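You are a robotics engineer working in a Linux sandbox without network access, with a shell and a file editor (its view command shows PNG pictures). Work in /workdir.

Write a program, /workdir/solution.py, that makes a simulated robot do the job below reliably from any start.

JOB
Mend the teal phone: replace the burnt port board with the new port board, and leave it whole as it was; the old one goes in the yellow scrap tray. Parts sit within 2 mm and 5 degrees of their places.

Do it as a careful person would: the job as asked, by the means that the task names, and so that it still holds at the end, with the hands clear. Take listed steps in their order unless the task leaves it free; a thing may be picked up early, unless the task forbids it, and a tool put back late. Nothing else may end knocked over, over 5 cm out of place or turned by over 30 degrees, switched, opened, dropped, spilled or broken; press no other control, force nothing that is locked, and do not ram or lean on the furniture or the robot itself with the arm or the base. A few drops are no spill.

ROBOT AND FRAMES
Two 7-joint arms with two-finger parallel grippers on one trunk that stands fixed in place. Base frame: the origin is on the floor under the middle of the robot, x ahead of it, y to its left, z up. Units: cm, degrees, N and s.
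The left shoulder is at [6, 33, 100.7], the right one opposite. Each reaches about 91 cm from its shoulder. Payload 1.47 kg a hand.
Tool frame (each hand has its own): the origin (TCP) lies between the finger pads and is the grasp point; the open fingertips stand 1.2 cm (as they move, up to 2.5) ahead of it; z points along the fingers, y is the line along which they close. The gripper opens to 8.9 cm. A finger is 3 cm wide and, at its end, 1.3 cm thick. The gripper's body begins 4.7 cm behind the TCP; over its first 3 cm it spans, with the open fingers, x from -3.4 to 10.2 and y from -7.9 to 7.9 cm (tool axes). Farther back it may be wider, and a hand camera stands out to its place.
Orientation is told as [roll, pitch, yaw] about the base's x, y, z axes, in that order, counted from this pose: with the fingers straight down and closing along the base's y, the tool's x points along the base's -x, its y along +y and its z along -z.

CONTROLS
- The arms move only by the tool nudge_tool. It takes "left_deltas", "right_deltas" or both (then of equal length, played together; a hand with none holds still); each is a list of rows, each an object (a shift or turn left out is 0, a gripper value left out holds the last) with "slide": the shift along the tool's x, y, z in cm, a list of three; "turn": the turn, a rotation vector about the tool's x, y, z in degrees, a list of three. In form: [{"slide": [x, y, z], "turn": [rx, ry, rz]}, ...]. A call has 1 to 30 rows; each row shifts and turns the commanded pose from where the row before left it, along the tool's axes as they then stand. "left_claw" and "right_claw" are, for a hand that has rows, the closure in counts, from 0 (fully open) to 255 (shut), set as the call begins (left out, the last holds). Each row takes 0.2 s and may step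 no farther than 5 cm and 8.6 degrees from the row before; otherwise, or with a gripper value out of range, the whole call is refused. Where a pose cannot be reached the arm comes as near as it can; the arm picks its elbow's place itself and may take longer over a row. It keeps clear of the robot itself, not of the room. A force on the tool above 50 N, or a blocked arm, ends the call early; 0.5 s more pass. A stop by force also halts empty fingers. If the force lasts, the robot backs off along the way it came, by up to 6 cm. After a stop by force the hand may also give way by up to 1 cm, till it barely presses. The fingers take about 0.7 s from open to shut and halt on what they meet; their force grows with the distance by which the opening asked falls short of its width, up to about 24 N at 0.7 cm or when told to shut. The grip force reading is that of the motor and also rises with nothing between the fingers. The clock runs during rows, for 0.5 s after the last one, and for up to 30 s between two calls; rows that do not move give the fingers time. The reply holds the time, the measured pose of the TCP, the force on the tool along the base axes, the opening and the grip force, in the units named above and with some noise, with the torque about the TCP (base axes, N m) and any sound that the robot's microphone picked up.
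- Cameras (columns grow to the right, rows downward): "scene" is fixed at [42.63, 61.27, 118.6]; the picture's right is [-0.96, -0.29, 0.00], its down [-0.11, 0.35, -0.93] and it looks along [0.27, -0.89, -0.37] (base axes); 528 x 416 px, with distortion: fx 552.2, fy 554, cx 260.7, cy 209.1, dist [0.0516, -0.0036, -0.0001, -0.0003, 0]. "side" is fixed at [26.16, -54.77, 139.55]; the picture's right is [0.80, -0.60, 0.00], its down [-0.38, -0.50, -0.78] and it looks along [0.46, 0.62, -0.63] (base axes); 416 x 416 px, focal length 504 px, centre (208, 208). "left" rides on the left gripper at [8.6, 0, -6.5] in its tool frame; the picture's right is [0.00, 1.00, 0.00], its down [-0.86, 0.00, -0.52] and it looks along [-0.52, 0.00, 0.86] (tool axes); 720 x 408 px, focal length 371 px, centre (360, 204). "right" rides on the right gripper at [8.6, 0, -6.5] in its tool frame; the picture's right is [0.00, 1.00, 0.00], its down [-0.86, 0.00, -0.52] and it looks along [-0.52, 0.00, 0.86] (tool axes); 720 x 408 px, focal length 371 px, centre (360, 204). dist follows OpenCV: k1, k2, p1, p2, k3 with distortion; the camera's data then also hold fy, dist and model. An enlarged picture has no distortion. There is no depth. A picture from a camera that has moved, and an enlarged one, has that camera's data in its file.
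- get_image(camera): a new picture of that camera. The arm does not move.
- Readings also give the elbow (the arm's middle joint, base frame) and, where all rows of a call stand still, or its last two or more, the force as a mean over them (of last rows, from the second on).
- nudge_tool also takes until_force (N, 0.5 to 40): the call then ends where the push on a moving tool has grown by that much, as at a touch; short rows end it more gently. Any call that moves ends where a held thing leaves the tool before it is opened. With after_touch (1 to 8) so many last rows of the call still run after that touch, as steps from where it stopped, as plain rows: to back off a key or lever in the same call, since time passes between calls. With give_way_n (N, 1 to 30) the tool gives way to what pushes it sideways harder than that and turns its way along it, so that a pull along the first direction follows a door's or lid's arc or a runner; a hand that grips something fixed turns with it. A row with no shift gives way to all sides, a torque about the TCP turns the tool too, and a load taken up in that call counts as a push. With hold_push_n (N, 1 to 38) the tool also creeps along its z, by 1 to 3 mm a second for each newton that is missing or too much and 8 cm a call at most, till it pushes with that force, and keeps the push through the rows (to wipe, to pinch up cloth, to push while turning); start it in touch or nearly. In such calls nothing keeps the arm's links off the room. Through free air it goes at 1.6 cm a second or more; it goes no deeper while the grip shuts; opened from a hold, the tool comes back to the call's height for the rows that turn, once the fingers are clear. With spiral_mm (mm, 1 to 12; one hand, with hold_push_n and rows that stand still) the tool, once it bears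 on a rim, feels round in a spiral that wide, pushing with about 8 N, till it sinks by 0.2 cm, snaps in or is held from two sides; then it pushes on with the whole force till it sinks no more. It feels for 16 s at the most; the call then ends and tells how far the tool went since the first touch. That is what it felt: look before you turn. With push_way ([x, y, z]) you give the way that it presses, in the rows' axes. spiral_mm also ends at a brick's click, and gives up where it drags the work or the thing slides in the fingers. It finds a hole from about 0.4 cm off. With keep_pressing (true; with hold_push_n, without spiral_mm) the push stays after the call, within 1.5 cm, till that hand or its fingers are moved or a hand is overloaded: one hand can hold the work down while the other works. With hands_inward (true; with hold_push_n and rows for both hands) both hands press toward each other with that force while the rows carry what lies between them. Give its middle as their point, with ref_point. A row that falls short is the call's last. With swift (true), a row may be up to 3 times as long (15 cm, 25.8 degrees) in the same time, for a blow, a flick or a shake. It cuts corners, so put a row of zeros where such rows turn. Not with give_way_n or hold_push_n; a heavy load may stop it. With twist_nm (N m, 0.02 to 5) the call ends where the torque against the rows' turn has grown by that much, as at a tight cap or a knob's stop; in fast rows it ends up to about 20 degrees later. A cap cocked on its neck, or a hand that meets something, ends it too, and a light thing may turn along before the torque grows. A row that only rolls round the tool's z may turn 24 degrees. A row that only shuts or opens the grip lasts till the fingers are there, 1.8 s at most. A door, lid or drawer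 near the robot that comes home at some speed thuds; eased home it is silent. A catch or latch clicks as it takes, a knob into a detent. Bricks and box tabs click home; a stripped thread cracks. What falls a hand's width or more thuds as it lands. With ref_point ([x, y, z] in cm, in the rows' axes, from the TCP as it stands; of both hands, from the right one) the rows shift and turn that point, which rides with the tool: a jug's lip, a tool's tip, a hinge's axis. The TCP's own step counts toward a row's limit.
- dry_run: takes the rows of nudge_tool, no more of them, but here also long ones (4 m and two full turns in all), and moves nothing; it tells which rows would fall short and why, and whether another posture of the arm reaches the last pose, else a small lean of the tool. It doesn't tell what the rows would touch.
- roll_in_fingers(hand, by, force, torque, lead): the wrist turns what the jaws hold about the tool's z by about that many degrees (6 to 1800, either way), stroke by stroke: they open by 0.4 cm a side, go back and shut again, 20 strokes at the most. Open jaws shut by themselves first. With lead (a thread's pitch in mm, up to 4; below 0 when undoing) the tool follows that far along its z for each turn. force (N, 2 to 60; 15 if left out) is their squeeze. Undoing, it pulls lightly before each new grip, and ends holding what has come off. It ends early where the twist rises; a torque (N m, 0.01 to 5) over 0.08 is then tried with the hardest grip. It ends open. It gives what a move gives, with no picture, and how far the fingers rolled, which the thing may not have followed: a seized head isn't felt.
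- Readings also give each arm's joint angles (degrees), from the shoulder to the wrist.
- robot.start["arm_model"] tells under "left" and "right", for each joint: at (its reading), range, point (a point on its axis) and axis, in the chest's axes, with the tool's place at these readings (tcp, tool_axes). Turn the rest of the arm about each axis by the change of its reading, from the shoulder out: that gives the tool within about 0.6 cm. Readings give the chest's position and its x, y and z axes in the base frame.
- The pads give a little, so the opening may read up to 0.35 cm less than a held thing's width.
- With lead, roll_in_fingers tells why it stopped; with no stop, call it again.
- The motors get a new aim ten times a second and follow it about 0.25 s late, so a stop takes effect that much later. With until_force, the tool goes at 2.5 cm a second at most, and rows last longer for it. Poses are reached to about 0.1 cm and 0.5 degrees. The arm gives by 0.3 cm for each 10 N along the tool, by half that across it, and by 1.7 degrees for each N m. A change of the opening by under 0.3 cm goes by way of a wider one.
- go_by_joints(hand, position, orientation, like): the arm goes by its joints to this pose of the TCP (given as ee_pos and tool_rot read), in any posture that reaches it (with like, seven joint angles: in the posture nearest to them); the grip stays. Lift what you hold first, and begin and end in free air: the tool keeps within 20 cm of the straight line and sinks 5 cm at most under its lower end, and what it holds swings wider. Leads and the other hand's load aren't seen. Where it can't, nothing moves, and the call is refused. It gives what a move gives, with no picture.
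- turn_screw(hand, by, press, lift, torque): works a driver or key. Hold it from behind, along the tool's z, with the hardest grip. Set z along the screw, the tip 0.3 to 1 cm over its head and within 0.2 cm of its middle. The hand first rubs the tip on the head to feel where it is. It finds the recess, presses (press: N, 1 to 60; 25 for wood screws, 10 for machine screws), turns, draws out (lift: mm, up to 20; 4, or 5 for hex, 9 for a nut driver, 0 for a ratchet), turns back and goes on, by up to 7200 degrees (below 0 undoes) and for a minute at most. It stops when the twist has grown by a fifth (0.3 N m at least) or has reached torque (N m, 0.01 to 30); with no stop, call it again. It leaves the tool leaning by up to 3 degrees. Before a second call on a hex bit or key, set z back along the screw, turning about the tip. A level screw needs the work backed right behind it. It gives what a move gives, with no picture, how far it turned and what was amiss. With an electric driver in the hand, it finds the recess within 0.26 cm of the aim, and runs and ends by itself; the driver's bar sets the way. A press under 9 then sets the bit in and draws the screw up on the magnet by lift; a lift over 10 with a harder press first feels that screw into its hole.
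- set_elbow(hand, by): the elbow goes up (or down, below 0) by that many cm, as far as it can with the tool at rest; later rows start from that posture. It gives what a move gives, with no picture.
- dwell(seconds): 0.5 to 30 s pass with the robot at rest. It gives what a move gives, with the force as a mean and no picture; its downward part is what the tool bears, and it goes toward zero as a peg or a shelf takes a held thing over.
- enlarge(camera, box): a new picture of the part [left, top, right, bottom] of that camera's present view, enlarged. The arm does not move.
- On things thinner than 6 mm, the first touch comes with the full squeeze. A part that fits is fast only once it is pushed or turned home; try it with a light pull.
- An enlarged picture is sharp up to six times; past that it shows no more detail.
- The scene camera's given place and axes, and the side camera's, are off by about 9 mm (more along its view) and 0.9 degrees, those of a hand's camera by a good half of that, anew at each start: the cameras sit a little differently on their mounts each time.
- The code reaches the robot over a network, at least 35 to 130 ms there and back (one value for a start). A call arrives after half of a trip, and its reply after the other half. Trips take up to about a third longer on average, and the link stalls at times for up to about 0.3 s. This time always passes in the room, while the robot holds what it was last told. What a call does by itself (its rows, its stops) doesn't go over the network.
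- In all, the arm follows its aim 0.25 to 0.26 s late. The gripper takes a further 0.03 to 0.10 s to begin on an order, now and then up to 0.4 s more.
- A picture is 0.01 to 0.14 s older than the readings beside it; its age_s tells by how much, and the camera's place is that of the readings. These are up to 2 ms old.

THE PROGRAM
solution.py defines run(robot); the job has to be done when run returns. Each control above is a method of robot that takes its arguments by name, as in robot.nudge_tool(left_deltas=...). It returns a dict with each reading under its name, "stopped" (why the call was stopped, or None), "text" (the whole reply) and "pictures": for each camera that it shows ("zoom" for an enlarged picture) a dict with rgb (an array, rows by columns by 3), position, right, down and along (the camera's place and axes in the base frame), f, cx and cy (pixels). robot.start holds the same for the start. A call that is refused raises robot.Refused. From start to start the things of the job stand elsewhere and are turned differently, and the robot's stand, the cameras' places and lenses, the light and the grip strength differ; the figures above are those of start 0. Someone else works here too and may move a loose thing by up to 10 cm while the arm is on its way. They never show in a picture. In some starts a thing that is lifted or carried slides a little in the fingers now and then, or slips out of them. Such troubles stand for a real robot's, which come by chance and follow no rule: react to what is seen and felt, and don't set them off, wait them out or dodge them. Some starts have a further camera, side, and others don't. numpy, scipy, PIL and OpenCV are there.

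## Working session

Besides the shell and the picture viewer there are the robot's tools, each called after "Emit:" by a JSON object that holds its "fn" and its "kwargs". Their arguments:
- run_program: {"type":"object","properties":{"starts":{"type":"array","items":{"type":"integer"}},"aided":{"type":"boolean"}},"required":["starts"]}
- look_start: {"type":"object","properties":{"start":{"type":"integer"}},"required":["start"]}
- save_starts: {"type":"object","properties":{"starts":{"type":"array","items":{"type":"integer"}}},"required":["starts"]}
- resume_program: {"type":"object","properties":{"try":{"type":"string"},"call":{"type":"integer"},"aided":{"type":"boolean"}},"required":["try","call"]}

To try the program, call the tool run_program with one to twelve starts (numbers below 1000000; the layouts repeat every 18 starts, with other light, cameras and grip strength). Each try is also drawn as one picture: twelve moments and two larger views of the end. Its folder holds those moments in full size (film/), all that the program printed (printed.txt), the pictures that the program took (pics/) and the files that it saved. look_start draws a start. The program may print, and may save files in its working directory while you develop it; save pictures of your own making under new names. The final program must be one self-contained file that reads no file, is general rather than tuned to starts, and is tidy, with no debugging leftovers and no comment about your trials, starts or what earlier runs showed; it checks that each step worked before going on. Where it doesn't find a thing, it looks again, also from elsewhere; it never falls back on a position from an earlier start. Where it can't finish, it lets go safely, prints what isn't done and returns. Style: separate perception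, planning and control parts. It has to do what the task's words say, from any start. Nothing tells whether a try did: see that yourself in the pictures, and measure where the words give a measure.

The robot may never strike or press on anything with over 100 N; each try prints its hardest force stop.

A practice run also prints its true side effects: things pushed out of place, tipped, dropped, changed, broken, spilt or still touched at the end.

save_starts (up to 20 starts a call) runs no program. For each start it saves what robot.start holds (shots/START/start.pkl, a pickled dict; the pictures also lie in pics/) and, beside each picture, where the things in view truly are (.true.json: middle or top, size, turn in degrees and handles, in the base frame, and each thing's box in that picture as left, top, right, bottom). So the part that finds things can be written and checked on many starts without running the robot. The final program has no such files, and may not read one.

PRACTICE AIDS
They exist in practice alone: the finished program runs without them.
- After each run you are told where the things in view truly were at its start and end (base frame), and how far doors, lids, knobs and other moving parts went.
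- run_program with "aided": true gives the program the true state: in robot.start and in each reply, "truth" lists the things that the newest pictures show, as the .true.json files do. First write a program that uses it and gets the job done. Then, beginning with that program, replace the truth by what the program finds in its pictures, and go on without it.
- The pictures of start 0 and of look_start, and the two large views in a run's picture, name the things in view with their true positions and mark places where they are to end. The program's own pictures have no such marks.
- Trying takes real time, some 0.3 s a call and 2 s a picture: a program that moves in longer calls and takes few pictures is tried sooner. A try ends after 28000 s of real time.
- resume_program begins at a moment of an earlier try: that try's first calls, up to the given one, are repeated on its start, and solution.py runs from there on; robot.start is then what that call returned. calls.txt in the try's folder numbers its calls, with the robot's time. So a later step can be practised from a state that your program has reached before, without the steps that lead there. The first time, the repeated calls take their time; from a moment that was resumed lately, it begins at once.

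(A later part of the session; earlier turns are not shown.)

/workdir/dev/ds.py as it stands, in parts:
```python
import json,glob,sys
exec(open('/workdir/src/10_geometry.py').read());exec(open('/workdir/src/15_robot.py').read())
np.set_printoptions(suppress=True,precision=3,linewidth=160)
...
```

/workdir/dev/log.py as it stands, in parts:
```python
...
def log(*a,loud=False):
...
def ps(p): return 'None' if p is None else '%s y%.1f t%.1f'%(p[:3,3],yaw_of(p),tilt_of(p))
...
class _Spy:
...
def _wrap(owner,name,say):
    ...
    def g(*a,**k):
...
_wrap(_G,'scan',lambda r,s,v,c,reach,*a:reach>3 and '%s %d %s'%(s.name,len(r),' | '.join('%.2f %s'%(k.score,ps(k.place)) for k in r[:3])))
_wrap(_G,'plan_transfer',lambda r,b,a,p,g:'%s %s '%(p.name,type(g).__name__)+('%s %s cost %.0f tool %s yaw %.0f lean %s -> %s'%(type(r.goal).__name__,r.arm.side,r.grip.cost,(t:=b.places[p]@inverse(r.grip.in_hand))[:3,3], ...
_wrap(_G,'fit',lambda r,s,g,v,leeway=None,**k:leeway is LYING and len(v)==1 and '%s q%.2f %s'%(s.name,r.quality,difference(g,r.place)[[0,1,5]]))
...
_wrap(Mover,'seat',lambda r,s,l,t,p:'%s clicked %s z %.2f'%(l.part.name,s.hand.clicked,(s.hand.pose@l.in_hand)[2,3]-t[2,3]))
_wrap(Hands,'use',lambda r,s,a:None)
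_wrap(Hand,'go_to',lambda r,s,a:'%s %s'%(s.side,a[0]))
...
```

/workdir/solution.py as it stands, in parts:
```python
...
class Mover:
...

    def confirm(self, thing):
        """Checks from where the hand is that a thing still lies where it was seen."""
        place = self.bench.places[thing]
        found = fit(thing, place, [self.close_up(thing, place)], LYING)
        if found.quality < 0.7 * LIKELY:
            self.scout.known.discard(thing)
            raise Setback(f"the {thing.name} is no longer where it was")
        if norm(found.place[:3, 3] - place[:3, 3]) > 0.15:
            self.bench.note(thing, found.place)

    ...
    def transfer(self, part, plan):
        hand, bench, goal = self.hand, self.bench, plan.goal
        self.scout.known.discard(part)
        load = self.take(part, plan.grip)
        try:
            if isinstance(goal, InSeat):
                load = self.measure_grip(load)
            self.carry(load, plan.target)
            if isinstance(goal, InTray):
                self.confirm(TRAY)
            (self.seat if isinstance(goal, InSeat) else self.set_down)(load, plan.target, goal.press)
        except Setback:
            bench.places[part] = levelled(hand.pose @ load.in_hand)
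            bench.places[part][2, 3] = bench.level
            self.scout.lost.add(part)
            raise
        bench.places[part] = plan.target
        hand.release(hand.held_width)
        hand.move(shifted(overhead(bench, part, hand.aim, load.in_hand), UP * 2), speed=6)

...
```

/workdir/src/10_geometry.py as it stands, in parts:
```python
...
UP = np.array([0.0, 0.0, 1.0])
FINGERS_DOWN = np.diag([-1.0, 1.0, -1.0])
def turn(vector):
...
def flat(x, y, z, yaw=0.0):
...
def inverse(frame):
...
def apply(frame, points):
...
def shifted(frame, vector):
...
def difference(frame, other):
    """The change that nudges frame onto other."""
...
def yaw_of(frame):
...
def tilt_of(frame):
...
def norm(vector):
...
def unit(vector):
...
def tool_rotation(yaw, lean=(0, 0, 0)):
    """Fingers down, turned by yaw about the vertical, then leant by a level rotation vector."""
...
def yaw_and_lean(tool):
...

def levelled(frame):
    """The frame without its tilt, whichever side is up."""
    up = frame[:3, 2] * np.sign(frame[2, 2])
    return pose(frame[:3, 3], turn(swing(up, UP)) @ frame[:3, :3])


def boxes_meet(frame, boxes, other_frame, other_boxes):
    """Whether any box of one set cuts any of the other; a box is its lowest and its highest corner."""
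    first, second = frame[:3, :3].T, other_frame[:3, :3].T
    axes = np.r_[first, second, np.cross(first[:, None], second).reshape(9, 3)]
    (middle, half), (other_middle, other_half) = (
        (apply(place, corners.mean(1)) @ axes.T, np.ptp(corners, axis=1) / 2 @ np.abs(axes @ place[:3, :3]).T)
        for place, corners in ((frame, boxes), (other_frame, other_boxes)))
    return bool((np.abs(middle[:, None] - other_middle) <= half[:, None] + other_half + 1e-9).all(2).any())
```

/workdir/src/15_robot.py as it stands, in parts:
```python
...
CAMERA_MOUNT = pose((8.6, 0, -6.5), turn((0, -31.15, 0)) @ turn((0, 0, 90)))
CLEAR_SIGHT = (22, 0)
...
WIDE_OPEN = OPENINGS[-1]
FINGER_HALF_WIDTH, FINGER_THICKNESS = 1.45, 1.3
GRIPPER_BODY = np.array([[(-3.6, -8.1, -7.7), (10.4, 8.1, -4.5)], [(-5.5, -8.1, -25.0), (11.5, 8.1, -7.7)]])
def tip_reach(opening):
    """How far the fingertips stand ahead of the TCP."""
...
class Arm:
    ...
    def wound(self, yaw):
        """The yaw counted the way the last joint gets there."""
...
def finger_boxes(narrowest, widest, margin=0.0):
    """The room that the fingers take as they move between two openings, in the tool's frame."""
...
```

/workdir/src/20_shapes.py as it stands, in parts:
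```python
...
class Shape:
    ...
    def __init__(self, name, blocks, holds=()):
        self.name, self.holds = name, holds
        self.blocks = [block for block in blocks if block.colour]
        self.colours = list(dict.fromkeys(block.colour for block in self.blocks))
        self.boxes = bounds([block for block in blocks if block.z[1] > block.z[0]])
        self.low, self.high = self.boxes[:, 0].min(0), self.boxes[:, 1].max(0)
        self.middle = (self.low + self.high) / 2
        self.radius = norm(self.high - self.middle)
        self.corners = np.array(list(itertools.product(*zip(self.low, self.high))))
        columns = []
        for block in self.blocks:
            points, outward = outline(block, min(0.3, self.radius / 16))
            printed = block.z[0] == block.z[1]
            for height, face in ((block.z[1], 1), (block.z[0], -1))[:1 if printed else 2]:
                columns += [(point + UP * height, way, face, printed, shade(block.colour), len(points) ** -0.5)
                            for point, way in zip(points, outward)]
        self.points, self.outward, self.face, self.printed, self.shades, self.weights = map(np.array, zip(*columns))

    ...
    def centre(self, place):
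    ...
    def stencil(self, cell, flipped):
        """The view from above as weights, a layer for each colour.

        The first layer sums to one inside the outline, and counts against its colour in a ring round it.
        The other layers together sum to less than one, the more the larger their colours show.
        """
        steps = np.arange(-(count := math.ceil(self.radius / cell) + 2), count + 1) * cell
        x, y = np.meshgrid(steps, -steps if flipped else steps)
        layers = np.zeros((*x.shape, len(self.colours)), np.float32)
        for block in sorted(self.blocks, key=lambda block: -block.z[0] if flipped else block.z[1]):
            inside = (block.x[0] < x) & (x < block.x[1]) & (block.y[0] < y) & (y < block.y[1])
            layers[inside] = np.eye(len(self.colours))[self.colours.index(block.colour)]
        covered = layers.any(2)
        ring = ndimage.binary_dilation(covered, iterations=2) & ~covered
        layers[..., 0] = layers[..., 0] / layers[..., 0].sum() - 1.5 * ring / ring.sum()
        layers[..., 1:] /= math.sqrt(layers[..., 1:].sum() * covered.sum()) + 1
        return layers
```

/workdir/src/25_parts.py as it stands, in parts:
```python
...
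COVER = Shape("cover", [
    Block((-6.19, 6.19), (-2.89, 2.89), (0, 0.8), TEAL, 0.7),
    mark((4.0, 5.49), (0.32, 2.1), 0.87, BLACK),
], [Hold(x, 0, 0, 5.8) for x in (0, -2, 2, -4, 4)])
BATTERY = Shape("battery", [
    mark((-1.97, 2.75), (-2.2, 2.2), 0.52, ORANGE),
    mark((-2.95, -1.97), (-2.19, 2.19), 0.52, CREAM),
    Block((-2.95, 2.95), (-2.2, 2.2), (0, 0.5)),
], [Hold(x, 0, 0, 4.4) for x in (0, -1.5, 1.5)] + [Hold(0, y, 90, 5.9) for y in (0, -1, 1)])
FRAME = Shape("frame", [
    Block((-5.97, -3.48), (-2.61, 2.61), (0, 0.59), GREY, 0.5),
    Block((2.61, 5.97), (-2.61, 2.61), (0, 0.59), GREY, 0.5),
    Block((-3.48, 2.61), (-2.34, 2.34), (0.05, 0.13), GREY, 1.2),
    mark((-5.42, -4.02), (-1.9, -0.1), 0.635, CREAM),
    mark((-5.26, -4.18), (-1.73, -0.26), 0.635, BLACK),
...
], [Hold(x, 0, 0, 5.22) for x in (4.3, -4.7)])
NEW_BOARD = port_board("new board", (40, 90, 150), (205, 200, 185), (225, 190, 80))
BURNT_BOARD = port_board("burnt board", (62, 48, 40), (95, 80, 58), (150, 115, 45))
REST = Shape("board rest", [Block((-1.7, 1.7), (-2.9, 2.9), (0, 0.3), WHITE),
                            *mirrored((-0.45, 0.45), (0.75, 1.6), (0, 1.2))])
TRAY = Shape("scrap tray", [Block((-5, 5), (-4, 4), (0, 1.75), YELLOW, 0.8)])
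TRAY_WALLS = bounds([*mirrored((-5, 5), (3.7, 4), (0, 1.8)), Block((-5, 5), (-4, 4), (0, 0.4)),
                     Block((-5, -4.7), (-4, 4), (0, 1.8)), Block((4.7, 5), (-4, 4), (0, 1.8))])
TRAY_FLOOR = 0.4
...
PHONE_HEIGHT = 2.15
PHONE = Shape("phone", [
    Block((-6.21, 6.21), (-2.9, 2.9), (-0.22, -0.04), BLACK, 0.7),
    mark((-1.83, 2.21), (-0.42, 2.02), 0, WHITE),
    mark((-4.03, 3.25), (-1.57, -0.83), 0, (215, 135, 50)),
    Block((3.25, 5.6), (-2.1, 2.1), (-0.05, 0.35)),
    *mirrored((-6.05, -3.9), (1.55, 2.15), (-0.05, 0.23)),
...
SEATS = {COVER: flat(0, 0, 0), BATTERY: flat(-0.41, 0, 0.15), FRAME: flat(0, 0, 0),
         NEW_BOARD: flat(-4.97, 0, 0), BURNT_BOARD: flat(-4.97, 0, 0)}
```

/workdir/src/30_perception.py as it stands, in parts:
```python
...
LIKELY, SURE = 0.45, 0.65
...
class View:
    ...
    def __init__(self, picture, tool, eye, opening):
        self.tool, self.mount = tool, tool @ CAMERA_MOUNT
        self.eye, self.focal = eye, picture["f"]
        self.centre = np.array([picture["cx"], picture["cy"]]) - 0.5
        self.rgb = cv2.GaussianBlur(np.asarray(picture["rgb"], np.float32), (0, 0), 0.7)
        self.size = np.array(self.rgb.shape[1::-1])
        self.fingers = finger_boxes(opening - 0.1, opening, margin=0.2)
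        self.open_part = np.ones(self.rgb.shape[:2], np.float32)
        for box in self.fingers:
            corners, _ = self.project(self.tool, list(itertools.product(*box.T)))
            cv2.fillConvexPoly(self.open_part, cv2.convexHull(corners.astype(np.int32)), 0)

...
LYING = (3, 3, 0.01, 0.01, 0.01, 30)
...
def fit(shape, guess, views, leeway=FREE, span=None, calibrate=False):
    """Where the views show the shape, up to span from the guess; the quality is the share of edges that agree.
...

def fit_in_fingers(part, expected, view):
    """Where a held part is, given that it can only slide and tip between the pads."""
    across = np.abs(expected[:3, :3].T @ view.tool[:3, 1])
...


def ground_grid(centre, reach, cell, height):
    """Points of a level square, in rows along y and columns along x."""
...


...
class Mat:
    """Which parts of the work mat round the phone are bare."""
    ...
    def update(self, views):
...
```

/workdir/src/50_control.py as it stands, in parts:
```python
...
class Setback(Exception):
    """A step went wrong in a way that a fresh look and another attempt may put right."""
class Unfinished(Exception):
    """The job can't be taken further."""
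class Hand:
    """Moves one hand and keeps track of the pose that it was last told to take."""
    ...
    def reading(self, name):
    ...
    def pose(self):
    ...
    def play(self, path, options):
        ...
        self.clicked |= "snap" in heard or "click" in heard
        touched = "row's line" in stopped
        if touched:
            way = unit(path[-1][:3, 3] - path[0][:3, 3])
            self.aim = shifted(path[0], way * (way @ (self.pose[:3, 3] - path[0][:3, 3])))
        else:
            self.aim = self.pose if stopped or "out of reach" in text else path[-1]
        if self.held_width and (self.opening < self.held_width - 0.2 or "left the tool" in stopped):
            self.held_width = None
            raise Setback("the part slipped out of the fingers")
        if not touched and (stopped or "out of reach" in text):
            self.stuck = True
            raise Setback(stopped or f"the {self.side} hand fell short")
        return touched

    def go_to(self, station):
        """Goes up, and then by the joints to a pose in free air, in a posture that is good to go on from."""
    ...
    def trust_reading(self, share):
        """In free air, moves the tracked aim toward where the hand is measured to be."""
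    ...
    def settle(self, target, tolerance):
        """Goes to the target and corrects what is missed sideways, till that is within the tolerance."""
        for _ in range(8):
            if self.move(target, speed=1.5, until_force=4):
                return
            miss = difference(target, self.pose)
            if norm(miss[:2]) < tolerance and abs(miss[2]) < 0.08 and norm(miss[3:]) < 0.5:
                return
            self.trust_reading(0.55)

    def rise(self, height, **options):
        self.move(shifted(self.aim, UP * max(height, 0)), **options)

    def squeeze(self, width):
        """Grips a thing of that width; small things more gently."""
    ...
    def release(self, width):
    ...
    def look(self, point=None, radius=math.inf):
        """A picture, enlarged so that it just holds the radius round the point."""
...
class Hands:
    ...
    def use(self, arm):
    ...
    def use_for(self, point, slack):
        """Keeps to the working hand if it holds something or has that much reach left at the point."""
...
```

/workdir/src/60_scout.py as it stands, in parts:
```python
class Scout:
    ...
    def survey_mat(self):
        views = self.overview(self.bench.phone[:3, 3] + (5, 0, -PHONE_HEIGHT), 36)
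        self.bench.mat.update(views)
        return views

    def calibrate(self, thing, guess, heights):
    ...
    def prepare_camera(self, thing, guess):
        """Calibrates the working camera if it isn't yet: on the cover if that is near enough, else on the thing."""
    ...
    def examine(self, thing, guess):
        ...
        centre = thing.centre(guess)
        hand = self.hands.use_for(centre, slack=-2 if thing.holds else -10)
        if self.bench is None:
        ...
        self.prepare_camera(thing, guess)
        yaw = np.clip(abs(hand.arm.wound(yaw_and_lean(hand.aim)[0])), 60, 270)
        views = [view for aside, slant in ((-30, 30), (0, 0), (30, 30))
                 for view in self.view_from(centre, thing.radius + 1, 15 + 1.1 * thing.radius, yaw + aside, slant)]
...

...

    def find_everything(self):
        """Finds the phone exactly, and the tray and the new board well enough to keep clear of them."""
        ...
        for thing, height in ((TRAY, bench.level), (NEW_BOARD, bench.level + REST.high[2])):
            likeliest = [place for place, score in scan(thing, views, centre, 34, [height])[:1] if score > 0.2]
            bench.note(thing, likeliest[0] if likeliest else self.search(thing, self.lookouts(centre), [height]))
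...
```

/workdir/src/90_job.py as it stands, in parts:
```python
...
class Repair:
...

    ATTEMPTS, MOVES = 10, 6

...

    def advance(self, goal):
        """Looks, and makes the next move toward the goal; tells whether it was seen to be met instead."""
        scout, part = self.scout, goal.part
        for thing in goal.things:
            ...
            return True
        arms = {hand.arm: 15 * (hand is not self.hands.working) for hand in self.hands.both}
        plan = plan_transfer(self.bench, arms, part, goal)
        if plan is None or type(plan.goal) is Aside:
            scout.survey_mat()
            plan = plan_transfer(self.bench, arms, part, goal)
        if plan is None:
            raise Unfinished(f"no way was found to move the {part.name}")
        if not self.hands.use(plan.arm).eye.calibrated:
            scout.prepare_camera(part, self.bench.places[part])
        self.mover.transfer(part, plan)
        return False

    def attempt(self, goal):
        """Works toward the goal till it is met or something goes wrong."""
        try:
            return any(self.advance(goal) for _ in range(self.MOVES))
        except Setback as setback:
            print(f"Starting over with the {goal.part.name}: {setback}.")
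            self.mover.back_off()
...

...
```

```bash
cd /workdir; python - <<'E'
p='src/20_shapes.py';s=open(p).read()
s=s.replace("math.ceil(self.radius / cell) + 2)","math.ceil(self.radius / cell) + 3)")
s=s.replace("ring = ndimage.binary_dilation(covered, iterations=2) & ~covered","ring = ndimage.binary_dilation(covered, iterations=3) & ~ndimage.binary_dilation(covered)")
s=s.replace("- 1.5 * ring / ring.sum()","- 2 * ring / ring.sum()")
open(p,'w').write(s)
p='src/25_parts.py';s=open(p).read()
s=s.replace('(40, 90, 150), (205, 200, 185)','(48, 95, 148), (215, 210, 200)')
open(p,'w').write(s)
p='src/10_geometry.py';s=open(p).read()
s=s.replace('''def levelled(frame):''','''def upright(tool):
    return pose(tool[:3, 3], tool_rotation(yaw_and_lean(tool)[0]))


def levelled(frame):''')
s=s.replace('''def boxes_meet(''','''def corners_of(boxes):
    return np.array([corner for box in boxes for corner in itertools.product(*box.T)])


def boxes_meet(''')
open(p,'w').write(s)
p='src/20_shapes.py';s=open(p).read()
s=s.replace("np.array(list(itertools.product(*zip(self.low, self.high))))","corners_of(np.array([(self.low, self.high)]))")
open(p,'w').write(s)
p='src/30_perception.py';s=open(p).read()
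s=s.replace("list(itertools.product(*box.T)))","corners_of([box]))")
a=s.index('def fit_in_fingers');b=s.index('def ground_grid(')
s=s[:a]+s[b:]
open(p,'w').write(s)
E
cat > src/40_planning.py <<'E'
# ======================================================================
# Planning
# ======================================================================

FINGER_GAP = 0.5
Grip = namedtuple("Grip", "in_hand width cost")
Target = namedtuple("Target", "place cost")
Move = namedtuple("Move", "arm grip target goal", defaults=(None,))


class Bench:
    """Where the phone and the loose things were last seen."""

    def __init__(self, phone):
        self.phone, self.level = phone, phone[2, 3] - PHONE_HEIGHT
        self.fast = {COVER, BATTERY, FRAME, BURNT_BOARD}
        self.places = {part: self.seat(part) for part in self.fast}
        self.mat = Mat(phone, self.level)
        self.failed_grips = []

    def seat(self, part):
        return self.phone @ SEATS[part]

    def note(self, thing, place):
        self.places[thing] = place
        if thing is NEW_BOARD and tilt_of(place) < 3 and abs(place[2, 3] - self.level - REST.high[2]) < 0.3:
            self.places[REST] = shifted(levelled(place), -UP * REST.high[2])

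    def heights(self, thing):
        """The heights at which a thing may lie: on the mat, and a part also on something or on the phone."""
        return self.level + np.array([0, REST.high[2], PHONE_HEIGHT] if thing.holds else [0])

    def obstacles(self, but=None):
        """The boxes of everything but one thing, each set with its frame; the table comes first."""
        table = (flat(0, 0, self.level), np.array([[(0, -200, -10), (200, 200, 0)]], float))
        return [table, (self.phone, PHONE.boxes)] + [(place, TRAY_WALLS if thing is TRAY else thing.boxes)
                                                     for thing, place in self.places.items() if thing is not but]

    def is_clear(self, frame, boxes, but):
        return not any(boxes_meet(frame, boxes, *obstacle) for obstacle in self.obstacles(but))

    def safe_height(self, but=None):
        """The height above which a thing may be carried anywhere."""
        return 0.6 + max(apply(place, corners_of(boxes))[:, 2].max() for place, boxes in self.obstacles(but))

    def room(self, but):
        """For each cell of the mat, how far it is from anything else; the back is left free for the hand."""
        grid = self.mat.grid
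        bare = self.mat.bare & (grid[..., 0] < np.percentile(grid[self.mat.bare, 0], 99) - 2)
        for place, boxes in self.obstacles(but)[1:]:
            local = apply(inverse(levelled(place)), grid)[..., :2]
            bare &= ((local < boxes[:, 0, :2].min(0)) | (local > boxes[:, 1, :2].max(0))).any(2)
        return ndimage.distance_transform_edt(np.pad(bare, 1))[1:-1, 1:-1] * Mat.CELL


def viewpoint(arm, point, floor, distance, yaw, slant, sight=CLEAR_SIGHT):
    """A pose above the floor from which the hand's camera sees the point, or None.

    It is the one within reach that is nearest to the yaw and to the slant of the line of sight that are asked for.
    sight is that line's angle from the fingers' direction, toward them and sideways.
    """
    line = turn((0, -sight[0], 0)) @ turn((sight[1], 0, 0)) @ UP
    options = itertools.product(range(30, 301, 15), range(-10, 41, 10))
    for yaw, slant in sorted(options, key=lambda option: abs(option[0] - yaw) + 3 * abs(option[1] - slant)):
        rotation = turn(UP * arm.sign * yaw) @ turn((0, sight[0] - slant, 0)) @ FINGERS_DOWN
        position = point - rotation @ (distance * line + CAMERA_MOUNT[:3, 3])
        tool = pose(np.maximum(position, (-np.inf, -np.inf, floor)), rotation)
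        if arm.slack(tool) > 1.5:
            return tool
    return None


def lowest_point(part, grip, tool):
    """The height of the lowest point of the hand and of the part in it."""
    hand = apply(tool, corners_of(np.r_[finger_boxes(grip.width, grip.width + 2 * FINGER_GAP), GRIPPER_BODY]))
    return min(part.lowest(tool @ grip.in_hand), hand[:, 2].min())


def overhead(bench, part, grip, tool, more=0.0):
    """The tool's pose raised so that the part and the hand pass over everything."""
    return shifted(tool, UP * (max(bench.safe_height(part) - lowest_point(part, grip, tool), 1.0) + more))


def by_way_of_upright(tool):
    """A hand that leans far is turned about the vertical only once it is upright."""
    return [upright(tool)] if norm(yaw_and_lean(tool)[1]) > 25 else []


def grips(part, flipped, pitches=(0, 7, -7, 20, -20, 35), rolls=(0, 4, -4, 10, -10)):
    """The ways to hold a part; each is a list of the same grip at lesser and lesser depth."""
    face = pose(UP * part.high[2]) if flipped else pose(rotation=FINGERS_DOWN)
    for (rank, hold), yaw, pitch, roll in itertools.product(enumerate(part.holds), (0, 180), pitches, rolls):
        foot = pose((hold.x, hold.y, 0)) @ face @ flat(0, 0, 0, hold.yaw + yaw)
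        corner = FINGER_HALF_WIDTH * np.clip(pitch / 30, -1, 1)
        sunk = (FINGER_HALF_WIDTH - abs(corner)) * abs(math.sin(math.radians(pitch)))
        tips = pose(rotation=turn((roll, 0, 0)) @ turn((0, pitch, 0))) @ pose((corner, 0, -tip_reach(hold.width)))
        cost = 6 * (rank > 0) + rank + abs(pitch) + 2 * abs(roll)
        yield [Grip(inverse(foot @ pose(-UP * (rise + sunk)) @ tips), hold.width, cost + 30 * rise)
               for rise in np.arange(0.07, part.high[2] * 0.4 + 0.01, 0.07)]


def grip_cost(bench, arm, part, place, grip):
    """How awkward it is to hold the part so at this place; infinite where it can't be done."""
    tool = place @ inverse(grip.in_hand)
    slack, widths = arm.slack(tool), (grip.width, grip.width + 2 * FINGER_GAP)
    if slack < 0.3 or not bench.is_clear(tool, np.r_[finger_boxes(*widths), GRIPPER_BODY], part):
        return math.inf
    tight = not bench.is_clear(tool, finger_boxes(*widths, margin=0.3), part)
    failures = sum((np.abs(difference(tool, failed)) < (0.4, 0.4, 0.4, 5, 5, 10)).all()
                   for failed in bench.failed_grips)
    return 3 * max(0, 2.5 - slack) + 4 * tight + 5 * failures


def pick_ups(bench, arms, part, options):
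    """The cheapest grips by which the part can be taken where it lies; arms gives each arm's own cost."""
    place, ways = bench.places[part], []
    for arm, arm_cost in arms.items():
        own = []
        for depths in sorted(options, key=lambda depths: depths[0].cost):
            if len(own) < 20 and arm.slack(place @ inverse(depths[0].in_hand)) > 0:
                costs = ((grip_cost(bench, arm, part, place, grip), grip) for grip in depths)
                own += itertools.islice(((arm_cost + grip.cost + cost, arm, grip)
                                         for cost, grip in costs if cost < math.inf), 1)
        ways += own
    return sorted(ways, key=lambda way: way[0])


def best_move(bench, part, ways, targets):
    """The cheapest way to carry the part to one of the targets in one go, or None."""
    best, lowest = None, math.inf
    for (pick_cost, arm, grip), target in sorted(itertools.product(ways, targets),
                                                 key=lambda pair: pair[0][0] + pair[1].cost):
        if pick_cost + target.cost >= lowest:
            break
        yaws = [arm.wound(yaw_and_lean(place @ inverse(grip.in_hand))[0])
                for place in (bench.places[part], target.place)]
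        cost = pick_cost + target.cost + 0.04 * abs(yaws[1] - yaws[0])
        if cost < lowest and (cost := cost + grip_cost(bench, arm, part, target.place, grip)) < lowest:
            best, lowest = Move(arm, grip, target.place), cost
    return best


def mat_spots(bench, part, yaws):
    """Places on the bare mat with room for the part and the fingers, the same side up as it lies now."""
    place, room, hold = bench.places[part], bench.room(part), part.holds[0]
    half = part.high[:2] + np.abs(turn(UP * hold.yaw)[:2, 1]) * (FINGER_GAP + FINGER_THICKNESS)
    cells, side_up = ground_grid((0, 0), norm(half), Mat.CELL, 0), part.side_up(place[2, 2] < 0)
    for yaw in yaws:
        footprint = (np.abs(cells @ turn(UP * yaw))[..., :2] <= half).all(2)
        margins = ndimage.minimum_filter(room, footprint=footprint, mode="constant")[::3, ::3]
        for point, margin in zip(bench.mat.grid[::3, ::3][margins > 0.6], margins[margins > 0.6]):
            yield Target(flat(*point, yaw) @ side_up, norm(point[:2] - place[:2, 3]) + 2.5 * max(0, 3 - margin))


def cheapest(targets, condition, count=60):
    return list(itertools.islice(filter(condition, sorted(targets, key=lambda target: target.cost)), count))


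def reach_test(part, flipped):
    """A test whether an arm easily reaches the part's best hold, with one and the same grip, at several places."""
    tools = [inverse(depths[0].in_hand) for depths in itertools.islice(grips(part, flipped, [0], [0]), 2)]
    return lambda arm, *places: any(all(arm.slack(place @ tool) > 1.5 for place in places) for tool in tools)


class Aside:
    """The goal of lying flat on the mat."""

    words = "onto the mat"

    def __init__(self, bench, part):
        self.bench, self.part, self.things = bench, part, [part]

    def is_met(self):
        place = self.bench.places[self.part]
        return abs(place[2, 2]) > 0.998 and abs(self.part.lowest(place) - self.bench.level) < 0.25

    def targets(self, arms):
        """Spots from which the same hand can put the part back, or else any that it reaches."""
        bench, part = self.bench, self.part
        spots = [Target(spot.place, spot.cost + 3 * (turned != 0))
                 for turned in (0, 90, -90) for spot in mat_spots(bench, part, [yaw_of(bench.phone) + turned])]
        reaches = reach_test(part, bench.places[part][2, 2] < 0)
        return (cheapest(spots, lambda spot: any(reaches(arm, spot.place, bench.seat(part)) for arm in arms))
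                or cheapest(spots, lambda spot: any(reaches(arm, spot.place) for arm in arms)))


class InTray(Aside):
    """The goal of lying in the scrap tray."""

    words = "into the scrap tray"

    def __init__(self, bench, part):
        super().__init__(bench, part)
        self.things = [TRAY, part]

    def is_met(self):
        corners = apply(inverse(self.bench.places[TRAY]) @ self.bench.places[self.part], self.part.corners)
        return (np.abs(corners[:, :2]) < TRAY.high[:2] - 0.1).all() and corners[:, 2].min() < TRAY_FLOOR + 0.3

    def targets(self, arms):
        side_up = self.part.side_up(self.bench.places[self.part][2, 2] < 0)
        return [Target(self.bench.places[TRAY] @ flat(x, y, TRAY_FLOOR, yaw) @ side_up, 3 * math.hypot(x, y))
                for x, y in ((0, 0), (1.5, 0), (-1.5, 0), (0, 0.8), (0, -0.8)) for yaw in range(0, 360, 45)]


class InSeat(Aside):
    """The goal of sitting in its place in the phone; all parts but the board snap in."""

    words = "into its place"

    def is_within(self, *limits):
        return (np.abs(difference(self.bench.seat(self.part), self.bench.places[self.part])) < limits).all()

    def is_met(self):
        if self.part is NEW_BOARD:
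            return self.is_within(0.12, 0.12, 0.12, 2, 2, 3)
        return self.part in self.bench.fast and self.is_within(0.2, 0.2, 0.2, 3, 3, 3)

    def targets(self, arms):
        return [Target(self.bench.seat(self.part), 0)]


def plan_relay(bench, arms, part, ways, goals):
    """A move to a place on the mat from which one of the arms can go on to a goal, or as near one as it gets."""
    able, reaches = {arm for _, arm, _ in ways}, reach_test(part, bench.places[part][2, 2] < 0)
    spots = [Target(spot.place, spot.cost + 1.2 * norm(spot.place[:2, 3] - goals[0].place[:2, 3]))
             for spot in mat_spots(bench, part, range(0, 360, 45))]
    spots = [spot for spot in spots if any(reaches(arm, spot.place) for arm in able)]
    onward = cheapest(spots, lambda spot: any(reaches(arm, spot.place, goal.place) for arm in arms for goal in goals))
    return best_move(bench, part, ways, onward or cheapest(spots, lambda spot: any(
        reaches(arm, spot.place) and arm.slack(pose(goals[0].place[:3, 3], tool_rotation(180))) > -4 for arm in arms)))


def plan_drag(bench, arms, part, target):
    """A move that slides the part to the target under the shut fingertips, or None."""
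    place = bench.places[part]
    top = part.centre(place) + UP * (part.high[2] / 2 / max(abs(place[2, 2]), 0.5) + tip_reach(0))
    fingers, options = np.r_[finger_boxes(0, 0), GRIPPER_BODY], []
    for (arm, arm_cost), x, y, yaw in itertools.product(arms.items(), (0, -1, 1), (0, -1, 1), range(45, 300, 45)):
        tool = pose(top + levelled(place)[:3, :3] @ (x, y, 0), tool_rotation(arm.sign * yaw))
        grip = Grip(inverse(tool) @ levelled(place), 0.0, arm_cost + 5 * math.hypot(x, y) + 0.01 * abs(yaw - 180))
        if min(arm.slack(tool), arm.slack(target @ inverse(grip.in_hand))) > 0.3 and bench.is_clear(tool, fingers, part):
            options.append(Move(arm, grip, target))
    return min(options, key=lambda move: move.grip.cost, default=None)


def open_ground(bench, part):
    """The nearest place with room for the fingers that the part can slide to: on the phone, the tray or the mat."""
    place = levelled(bench.places[part])
    if part.lowest(bench.places[part]) > bench.level + PHONE_HEIGHT - 0.3:
        middle = bench.phone[:2, 3]
    elif (np.abs(apply(inverse(bench.places[TRAY]), place[:3, 3])[:2]) < TRAY.high[:2]).all():
        middle = bench.places[TRAY][:2, 3]
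    else:
        spots = list(mat_spots(bench, part, [yaw_of(place)]))
        middle = min(spots, key=lambda spot: spot.cost).place[:2, 3] if spots else place[:2, 3]
    return pose((*middle, place[2, 3]), place[:3, :3])


def stands(bench, arm, part, grip):
    """Places where a part that was taken upside down leans past the vertical, so that it topples the right way up."""
    room = bench.room(part)[::4, ::4]
    for yaw in (40, 65, 90, 270, 295):
        tool = pose(rotation=turn(UP * arm.sign * yaw) @ turn((0, -43, 0)) @ FINGERS_DOWN)
        foot = (*part.centre(tool @ grip.in_hand)[:2], lowest_point(part, grip, tool) - 0.1)
        for point in bench.mat.grid[::4, ::4][room > 2 * part.radius]:
            yield Target(shifted(tool @ grip.in_hand, point - foot), norm(point[:2] - bench.places[part][:2, 3]))


def plan_turn_over(bench, arms, part, ways):
    """A move that turns the part right side up, or else one to a place that leaves the leaning hand room for it."""
    def reaching_out(arm, place, grip):
        tool = place @ inverse(grip.in_hand)
        return tool[:2, 2] @ unit(tool[:2, 3] - arm.shoulder[:2]) > 0.3

    options = sorted(grips(part, True, [62], [0]), key=lambda depths: -apply(depths[0].in_hand, part.middle)[2])
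    options = [depths for depths in options if depths[0].width == part.holds[0].width][:2]
    for way in pick_ups(bench, arms, part, options):
        _, arm, grip = way
        if reaching_out(arm, bench.places[part], grip):
            if move := best_move(bench, part, [way], list(stands(bench, arm, part, grip))):
                return move
    return best_move(bench, part, ways, cheapest(mat_spots(bench, part, range(0, 360, 45)), lambda spot: any(
        reaching_out(arm, spot.place, depths[0]) and grip_cost(bench, arm, part, spot.place, depths[0]) < 1
        for arm in arms for depths in options), count=12))


def plan_move(bench, arms, goal):
    """The part's next move, with the goal if it leads straight there; None if there is no way."""
    part, place = goal.part, bench.places[goal.part]
    to_seat, flipped = isinstance(goal, InSeat), place[2, 2] < 0
    if to_seat and part is NEW_BOARD and goal.is_within(0.6, 0.6, 0.4, 12, 12, 12):
        if move := plan_drag(bench, arms, part, bench.seat(part)):
            return move._replace(goal=goal)
    ways = pick_ups(bench, arms, part, list(grips(part, flipped)))
    if not ways:
        return plan_drag(bench, arms, part, open_ground(bench, part))
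    if to_seat and flipped:
        return plan_turn_over(bench, arms, part, ways)
    targets = goal.targets({arm for _, arm, _ in ways})
    square = [way for way in ways if not to_seat or way[2].in_hand[2, 2] < -0.98]
    if move := best_move(bench, part, square, targets):
        return move._replace(goal=goal)
    return plan_relay(bench, arms, part, ways, targets[:8]) if targets else None


E
cat > src/70_mover.py <<'E'
class Mover:
    """Carries out planned moves with the working hand."""

    SNAP_FORCES = (12, 15, 18)

    def __init__(self, hands, scout):
        self.hands, self.scout, self.bench = hands, scout, scout.bench

    @property
    def hand(self):
        return self.hands.working

    def approach(self, part, grip, tool, opening):
        """Brings the fingers over the part, and checks that it is still there."""
        poses = [overhead(self.bench, part, grip, stop, more=2.5) for stop in by_way_of_upright(tool) + [tool]]
        self.hand.move(*poses, shifted(poses[-1], -2 * UP), rest=1, opening=opening)
        if part not in self.bench.fast:
            self.scout.confirm(part)

    def take(self, part, grip):
        """Grips the part; gives the grip as it has turned out."""
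        hand, bench = self.hand, self.bench
        tool = bench.places[part] @ inverse(grip.in_hand)
        bench.failed_grips.append(tool)
        self.approach(part, grip, tool, grip.width + 2 * FINGER_GAP)
        hand.settle(shifted(tool, UP * (part.high[2] + 0.1)), 0.03 * part.radius)
        hand.settle(tool, 0.035 * part.radius)
        if hand.pose[2, 3] > tool[2, 3] + 0.2:
            raise Setback(f"the fingers met something beside the {part.name}")
        hand.squeeze(grip.width)
        bench.failed_grips.pop()
        bench.fast.discard(part)
        off_plan = (inverse(hand.pose) @ bench.places[part] - grip.in_hand)[:3, 3]
        return grip._replace(in_hand=shifted(grip.in_hand, off_plan * (1, 0, 1)))

    def carry(self, part, grip, target):
        start, end = self.hand.aim, target @ inverse(grip.in_hand)
        first, *others = (overhead(self.bench, part, grip, stop)
                          for stop in [start, *by_way_of_upright(start), *by_way_of_upright(end), end])
        self.hand.move(first, speed=3)
        self.hand.move(*others, speed=14, rest=1)

    def set_down(self, tool):
        if not self.hand.move(shifted(tool, UP * 0.4), speed=2.5, until_force=3):
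            self.hand.move(shifted(tool, -UP * 0.3), speed=0.8, until_force=2.5)

    def seat(self, part, tool):
        """Lets the part into its seat and presses it home; tries again if it doesn't snap or sink in."""
        hand = self.hand
        for trial, force in enumerate(self.SNAP_FORCES):
            hand.lift_off(shifted(tool, UP * (part.high[2] + 0.2)))
            hand.settle(shifted(tool, UP * 0.8 * part.high[2]), 0.06)
            hand.move(shifted(tool, UP * 0.15), speed=1.5, until_force=3)
            if part is NEW_BOARD or trial:
                hand.feel_round(0.2 + 0.02 * part.radius)
            if part is not NEW_BOARD:
                hand.press(force)
            if hand.clicked:
                self.bench.fast.add(part)
            if hand.clicked or part is NEW_BOARD and hand.pose[2, 3] < tool[2, 3] + 0.08:
                return

    def transfer(self, part, move):
        hand, bench = self.hand, self.bench
        grip = self.take(part, move.grip)
        try:
            self.carry(part, grip, move.target)
            if isinstance(move.goal, InTray):
                self.scout.confirm(TRAY)
            tool = move.target @ inverse(grip.in_hand)
            self.seat(part, tool) if isinstance(move.goal, InSeat) else self.set_down(tool)
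        except Setback:
            bench.places[part] = flat(*part.centre(hand.pose @ grip.in_hand)[:2], bench.level)
            self.scout.lost.add(part)
            raise
        bench.places[part] = levelled(move.target)
        hand.release(hand.held_width)
        above = overhead(bench, part, grip, hand.aim, more=2)
        hand.lift_off(above, *by_way_of_upright(above))

    def drag(self, part, move):
        """Slides the part along under the shut fingertips."""
        hand, bench, grip = self.hand, self.bench, move.grip
        start, end = (place @ inverse(grip.in_hand) for place in (levelled(bench.places[part]), move.target))
        self.approach(part, grip, start, WIDE_OPEN)
        hand.move(shifted(start, UP * 1.5), speed=4, rest=2, opening=0)
        hand.move(shifted(start, -UP * 0.5), speed=1.5, until_force=2)
        way = (end - start)[:3, 3] * (1, 1, 0)
        hand.move(pose(hand.aim[:3, 3] + way, end[:3, :3]), speed=2, rest=1, hold_push_n=3)
        if move.goal:
            hand.feel_round(0.3)
        bench.places[part] = move.target
        hand.lift_off(overhead(bench, part, grip, hand.aim, more=2))

    def make(self, part, move):
        self.scout.known.discard(part)
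        self.transfer(part, move) if move.grip.width else self.drag(part, move)

    def back_off(self):
        """Sets down whatever the working hand holds and takes the hand up."""
        hand = self.hand
        if hand.held_width:
            with contextlib.suppress(Setback):
                hand.move(shifted(hand.aim, UP * (self.bench.level - hand.aim[2, 3])), speed=2, until_force=3)
            hand.release(hand.opening)
        with contextlib.suppress(Setback):
            above = shifted(hand.aim, UP * max(self.bench.safe_height() + 5 - hand.aim[2, 3], 1))
            hand.lift_off(above, *by_way_of_upright(above))
        if hand.stuck:
            hand.go_to(Hand.READY)


E
python - <<'E'
p='/workdir/src/50_control.py';s=open(p).read()
s=s.replace('''    def rise(self, height, **options):
        self.move(shifted(self.aim, UP * max(height, 0)), **options)
''','''    def lift_off(self, *targets):
        """Goes into free air, where the aim can be told from the reading again after a push."""
        self.move(*targets, speed=5, rest=1)
        if abs(self.aim[2, 3] - self.pose[2, 3]) > 0.12:
            self.trust_reading(1.0)

    def press(self, force):
        self.move(rest=5, hold_push_n=force)

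    def feel_round(self, radius):
        """Pushes lightly while going round in a widening spiral and back, so that a part finds its way in."""
        turns = np.linspace(0, 1, 25)[1:]
        spiral = radius * turns * np.exp(6j * np.pi * turns)
        self.move(*(shifted(self.aim, (point.real, point.imag, 0)) for point in spiral), self.aim,
                  rest=2, hold_push_n=3)
''')
s=s.replace('''        touched = "row's line" in stopped
        if touched:
            way = unit(path[-1][:3, 3] - path[0][:3, 3])
            self.aim = shifted(path[0], way * (way @ (self.pose[:3, 3] - path[0][:3, 3])))
        else:
            self.aim = self.pose if stopped or "out of reach" in text else path[-1]
        if self.held_width and (self.opening < self.held_width - 0.2 or "left the tool" in stopped):
            self.held_width = None
            raise Setback("the part slipped out of the fingers")
        if not touched and (stopped or "out of reach" in text):
            self.stuck = True
            raise Setback(stopped or f"the {self.side} hand fell short")
        return touched
''','''        touched, short = "row's line" in stopped, "out of reach" in text
        if touched or "hold_push_n" in options:
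            way = unit(path[-1][:3, 3] - path[0][:3, 3]) if touched else path[-1][:3, 2]
            base = path[0] if touched else path[-1]
            self.aim = shifted(base, way * (way @ (self.pose[:3, 3] - base[:3, 3])))
        else:
            self.aim = self.pose if stopped or short else path[-1]
        if "left the tool" in stopped or self.held_width and self.opening < self.held_width - 0.25:
            self.held_width = None
            raise Setback("the part slipped out of the fingers")
        if short or stopped and not touched:
            self.stuck = True
            raise Setback(stopped or f"the {self.side} hand fell short")
        return touched
''')
s=s.replace('''        for _ in range(8):
            if self.move(target, speed=1.5, until_force=4):''','''        for _ in range(6):
            if self.move(target, speed=1.5, until_force=4):''')
s=s.replace("abs(miss[2]) < 0.08 and norm(miss[3:]) < 0.5:","abs(miss[2]) < max(tolerance, 0.08) and norm(miss[3:]) < 0.7:")
open(p,'w').write(s)
p='/workdir/src/60_scout.py';s=open(p).read()
s=s.replace('''    def find_everything(self):''','''    def confirm(self, thing):
        """Checks from where the hand is that a thing still lies where it was seen."""
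        place = self.bench.places[thing]
        found = fit(thing, place, [self.hands.working.look(thing.centre(place), thing.radius + 0.6)], LYING)
        if found.quality < 0.6 * LIKELY or norm(found.place[:3, 3] - place[:3, 3]) > 0.3 + 0.04 * thing.radius:
            self.known.discard(thing)
            raise Setback(f"the {thing.name} is no longer where it was")

    def find_everything(self):''')
s=s.replace("hand = self.hands.use_for(centre, slack=-2 if thing.holds else -10)","hand = self.hands.use_for(centre, slack=-8)")
s=s.replace("for aside, slant in ((-30, 30), (0, 0), (30, 30))","for aside, slant in ((-40, 30), (0, 0), (40, 30))")
s=s.replace("yaw_and_lean(hand.aim)[0])), 60, 270)","yaw_and_lean(hand.aim)[0])), 70, 260)")
s=s.replace("if score > 0.2]","if score > 0.15]")
s=s.replace('''        self.bench.mat.update(views)
''','''        self.bench.mat.update(views)
        self.known.add(self.bench.mat)
''')
open(p,'w').write(s)
p='/workdir/src/70_mover.py';s=open(p).read()
s=s.replace("        self.scout.known.discard(part)\n        self.transfer","        self.scout.known -= {part, self.bench.mat}\n        self.transfer")
open(p,'w').write(s)
p='/workdir/src/90_job.py';s=open(p).read()
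a=s.index('        arms = {');b=s.index('    def attempt(')
s=s[:a]+'''        arms = {hand.arm: 15 * (hand is not self.hands.working) for hand in self.hands.both}
        move = None if type(goal) is Aside else plan_move(bench, arms, goal)
        if move is None or move.goal is None:
            if bench.mat not in scout.known:
                scout.survey_mat()
            move = plan_move(bench, arms, goal)
        if move is None:
            raise Unfinished(f"no way was found to bring the {part.name} {goal.words}")
        if move.arm is not self.hands.working.arm:
            self.hands.use(move.arm)
            scout.prepare_camera(part, bench.places[part])
            if part not in bench.fast:
                scout.known.discard(part)
                return False
        self.mover.make(part, move)
        return False

'''+s[b:]
s=s.replace("scout, part = self.scout, goal.part","scout, bench, part = self.scout, self.bench, goal.part")
s=s.replace("ATTEMPTS, MOVES = 10, 6","ATTEMPTS, MOVES = 10, 9")
open(p,'w').write(s)
p='/workdir/dev/log.py';s=open(p).read()
a=s.index("_wrap(_G,'plan_transfer'");b=s.index("_wrap(Hands,'use'")
s=s[:a]+'''_wrap(_G,'plan_move',lambda r,b,a,g:'%s %s '%(g.part.name,type(g).__name__)+('%s %s w%.1f cost %.0f tool %s yaw %.0f lean %s -> %s'%(type(r.goal).__name__,r.arm.side,r.grip.width,r.grip.cost,(t:=b.places[g.part]@inverse(r.grip.in_hand))[:3,3],r.arm.wound(yaw_and_lean(t)[0]),yaw_and_lean(t)[1][:2].round(),ps(r.target)) if r else 'NONE'))
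_wrap(_G,'fit',lambda r,s,g,v,leeway=None,**k:leeway is LYING and len(v)==1 and '%s q%.2f %s'%(s.name,r.quality,difference(g,r.place)[[0,1,5]]))
_wrap(Mover,'seat',lambda r,s,p,t:'%s clicked %s miss %s'%(p.name,s.hand.clicked,apply(s.hand.pose,(0,0,2.5))-apply(t,(0,0,2.5))))
_wrap(Hand,'feel_round',lambda r,s,*a:'%s F %s'%(s.pose[:3,3],s.reading('wrist_force')))
_wrap(Hand,'press',lambda r,s,*a:'%s F %s'%(s.pose[:3,3],s.reading('wrist_force')))
'''+s[b:]
open(p,'w').write(s)
E
dev/full.sh; python -c "import solution"
```

```text
(no output)
```

Emit:
{"fn": "run_program", "kwargs": {"starts": [3,4], "aided": true}}

```text
start 3: the program ran to its end; ended at 117 s after 65 calls; force stops 0; side effects: none; picture: runs/029_start3/film.png
truly, at the start (base frame, cm): new port board middle [63.6, -13.1, 75.6], turned -7.0 degrees; teal back cover middle [68.0, 6.0, 76.8], turned -90.0 degrees; scrap top [73.5, -8.8, 74.6], turned -148.0 degrees; board rest middle [63.6, -13.1, 74.8], turned -97.0 degrees; orange phone middle [64.0, -36.0, 74.6], turned -86.0 degrees; yellow scrap tray middle [73.5, -8.8, 75.1], turned -148.0 degrees
truly, at the end (base frame, cm): new port board middle [63.6, -13.1, 75.6], turned -7.0 degrees; grey speaker frame middle [68.0, 6.0, 76.7], turned -90.0 degrees; orange phone battery middle [60.5, 6.0, 74.5], turned 180.0 degrees; teal back cover middle [68.1, 25.6, 74.6], turned -90.0 degrees; burnt port board middle [68.0, 11.0, 76.6], turned -90.0 degrees; scrap top [73.5, -8.8, 74.6], turned -148.0 degrees; orange phone middle [64.0, -36.0, 74.6], turned -86.0 degrees; board rest middle [63.6, -13.1, 74.8], turned -97.0 degrees; yellow scrap tray middle [73.5, -8.8, 75.1], turned -148.0 degrees; screen press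 middle [67.5, -56.0, 76.5], turned -90.0 degrees
The repair is not finished: no way was found to bring the frame onto the mat.
117 END real 130 cpu 12

start 4: the program ran to its end; ended at 331 s after 217 calls; force stops 0; side effects: none; picture: runs/029_start4/film.png
truly, at the start (base frame, cm): new port board middle [66.8, 0.6, 75.6], turned -7.0 degrees; teal back cover middle [68.0, 16.0, 76.8], turned -90.0 degrees; scrap top [77.8, 17.9, 74.6], turned 98.0 degrees; orange phone middle [64.0, -26.0, 74.6], turned -86.0 degrees; board rest middle [66.8, 0.6, 74.8], turned -97.0 degrees; new phone screen middle [79.0, -27.0, 75.6], turned 90.0 degrees; screen rest middle [79.0, -27.0, 74.8], turned -90.0 degrees
truly, at the end (base frame, cm): new port board middle [68.0, 21.0, 76.6], turned -90.0 degrees; grey speaker frame middle [68.0, 16.0, 76.7], turned -90.0 degrees; orange phone battery middle [68.0, 16.4, 76.8], turned -90.0 degrees; teal back cover middle [68.0, 16.0, 76.8], turned -90.0 degrees; burnt port board middle [77.9, 17.8, 74.8], turned -82.0 degrees; scrap top [77.8, 17.9, 74.6], turned 98.0 degrees; board rest middle [66.8, 0.6, 74.8], turned -97.0 degrees; yellow scrap tray middle [77.8, 17.9, 75.1], turned 98.0 degrees; orange phone middle [64.0, -26.0, 74.6], turned -86.0 degrees; screen press middle [67.5, -46.0, 76.5], turned -90.0 degrees
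The phone is whole again with its new port board, and the burnt one is in the scrap tray.
331 END real 371 cpu 17
```

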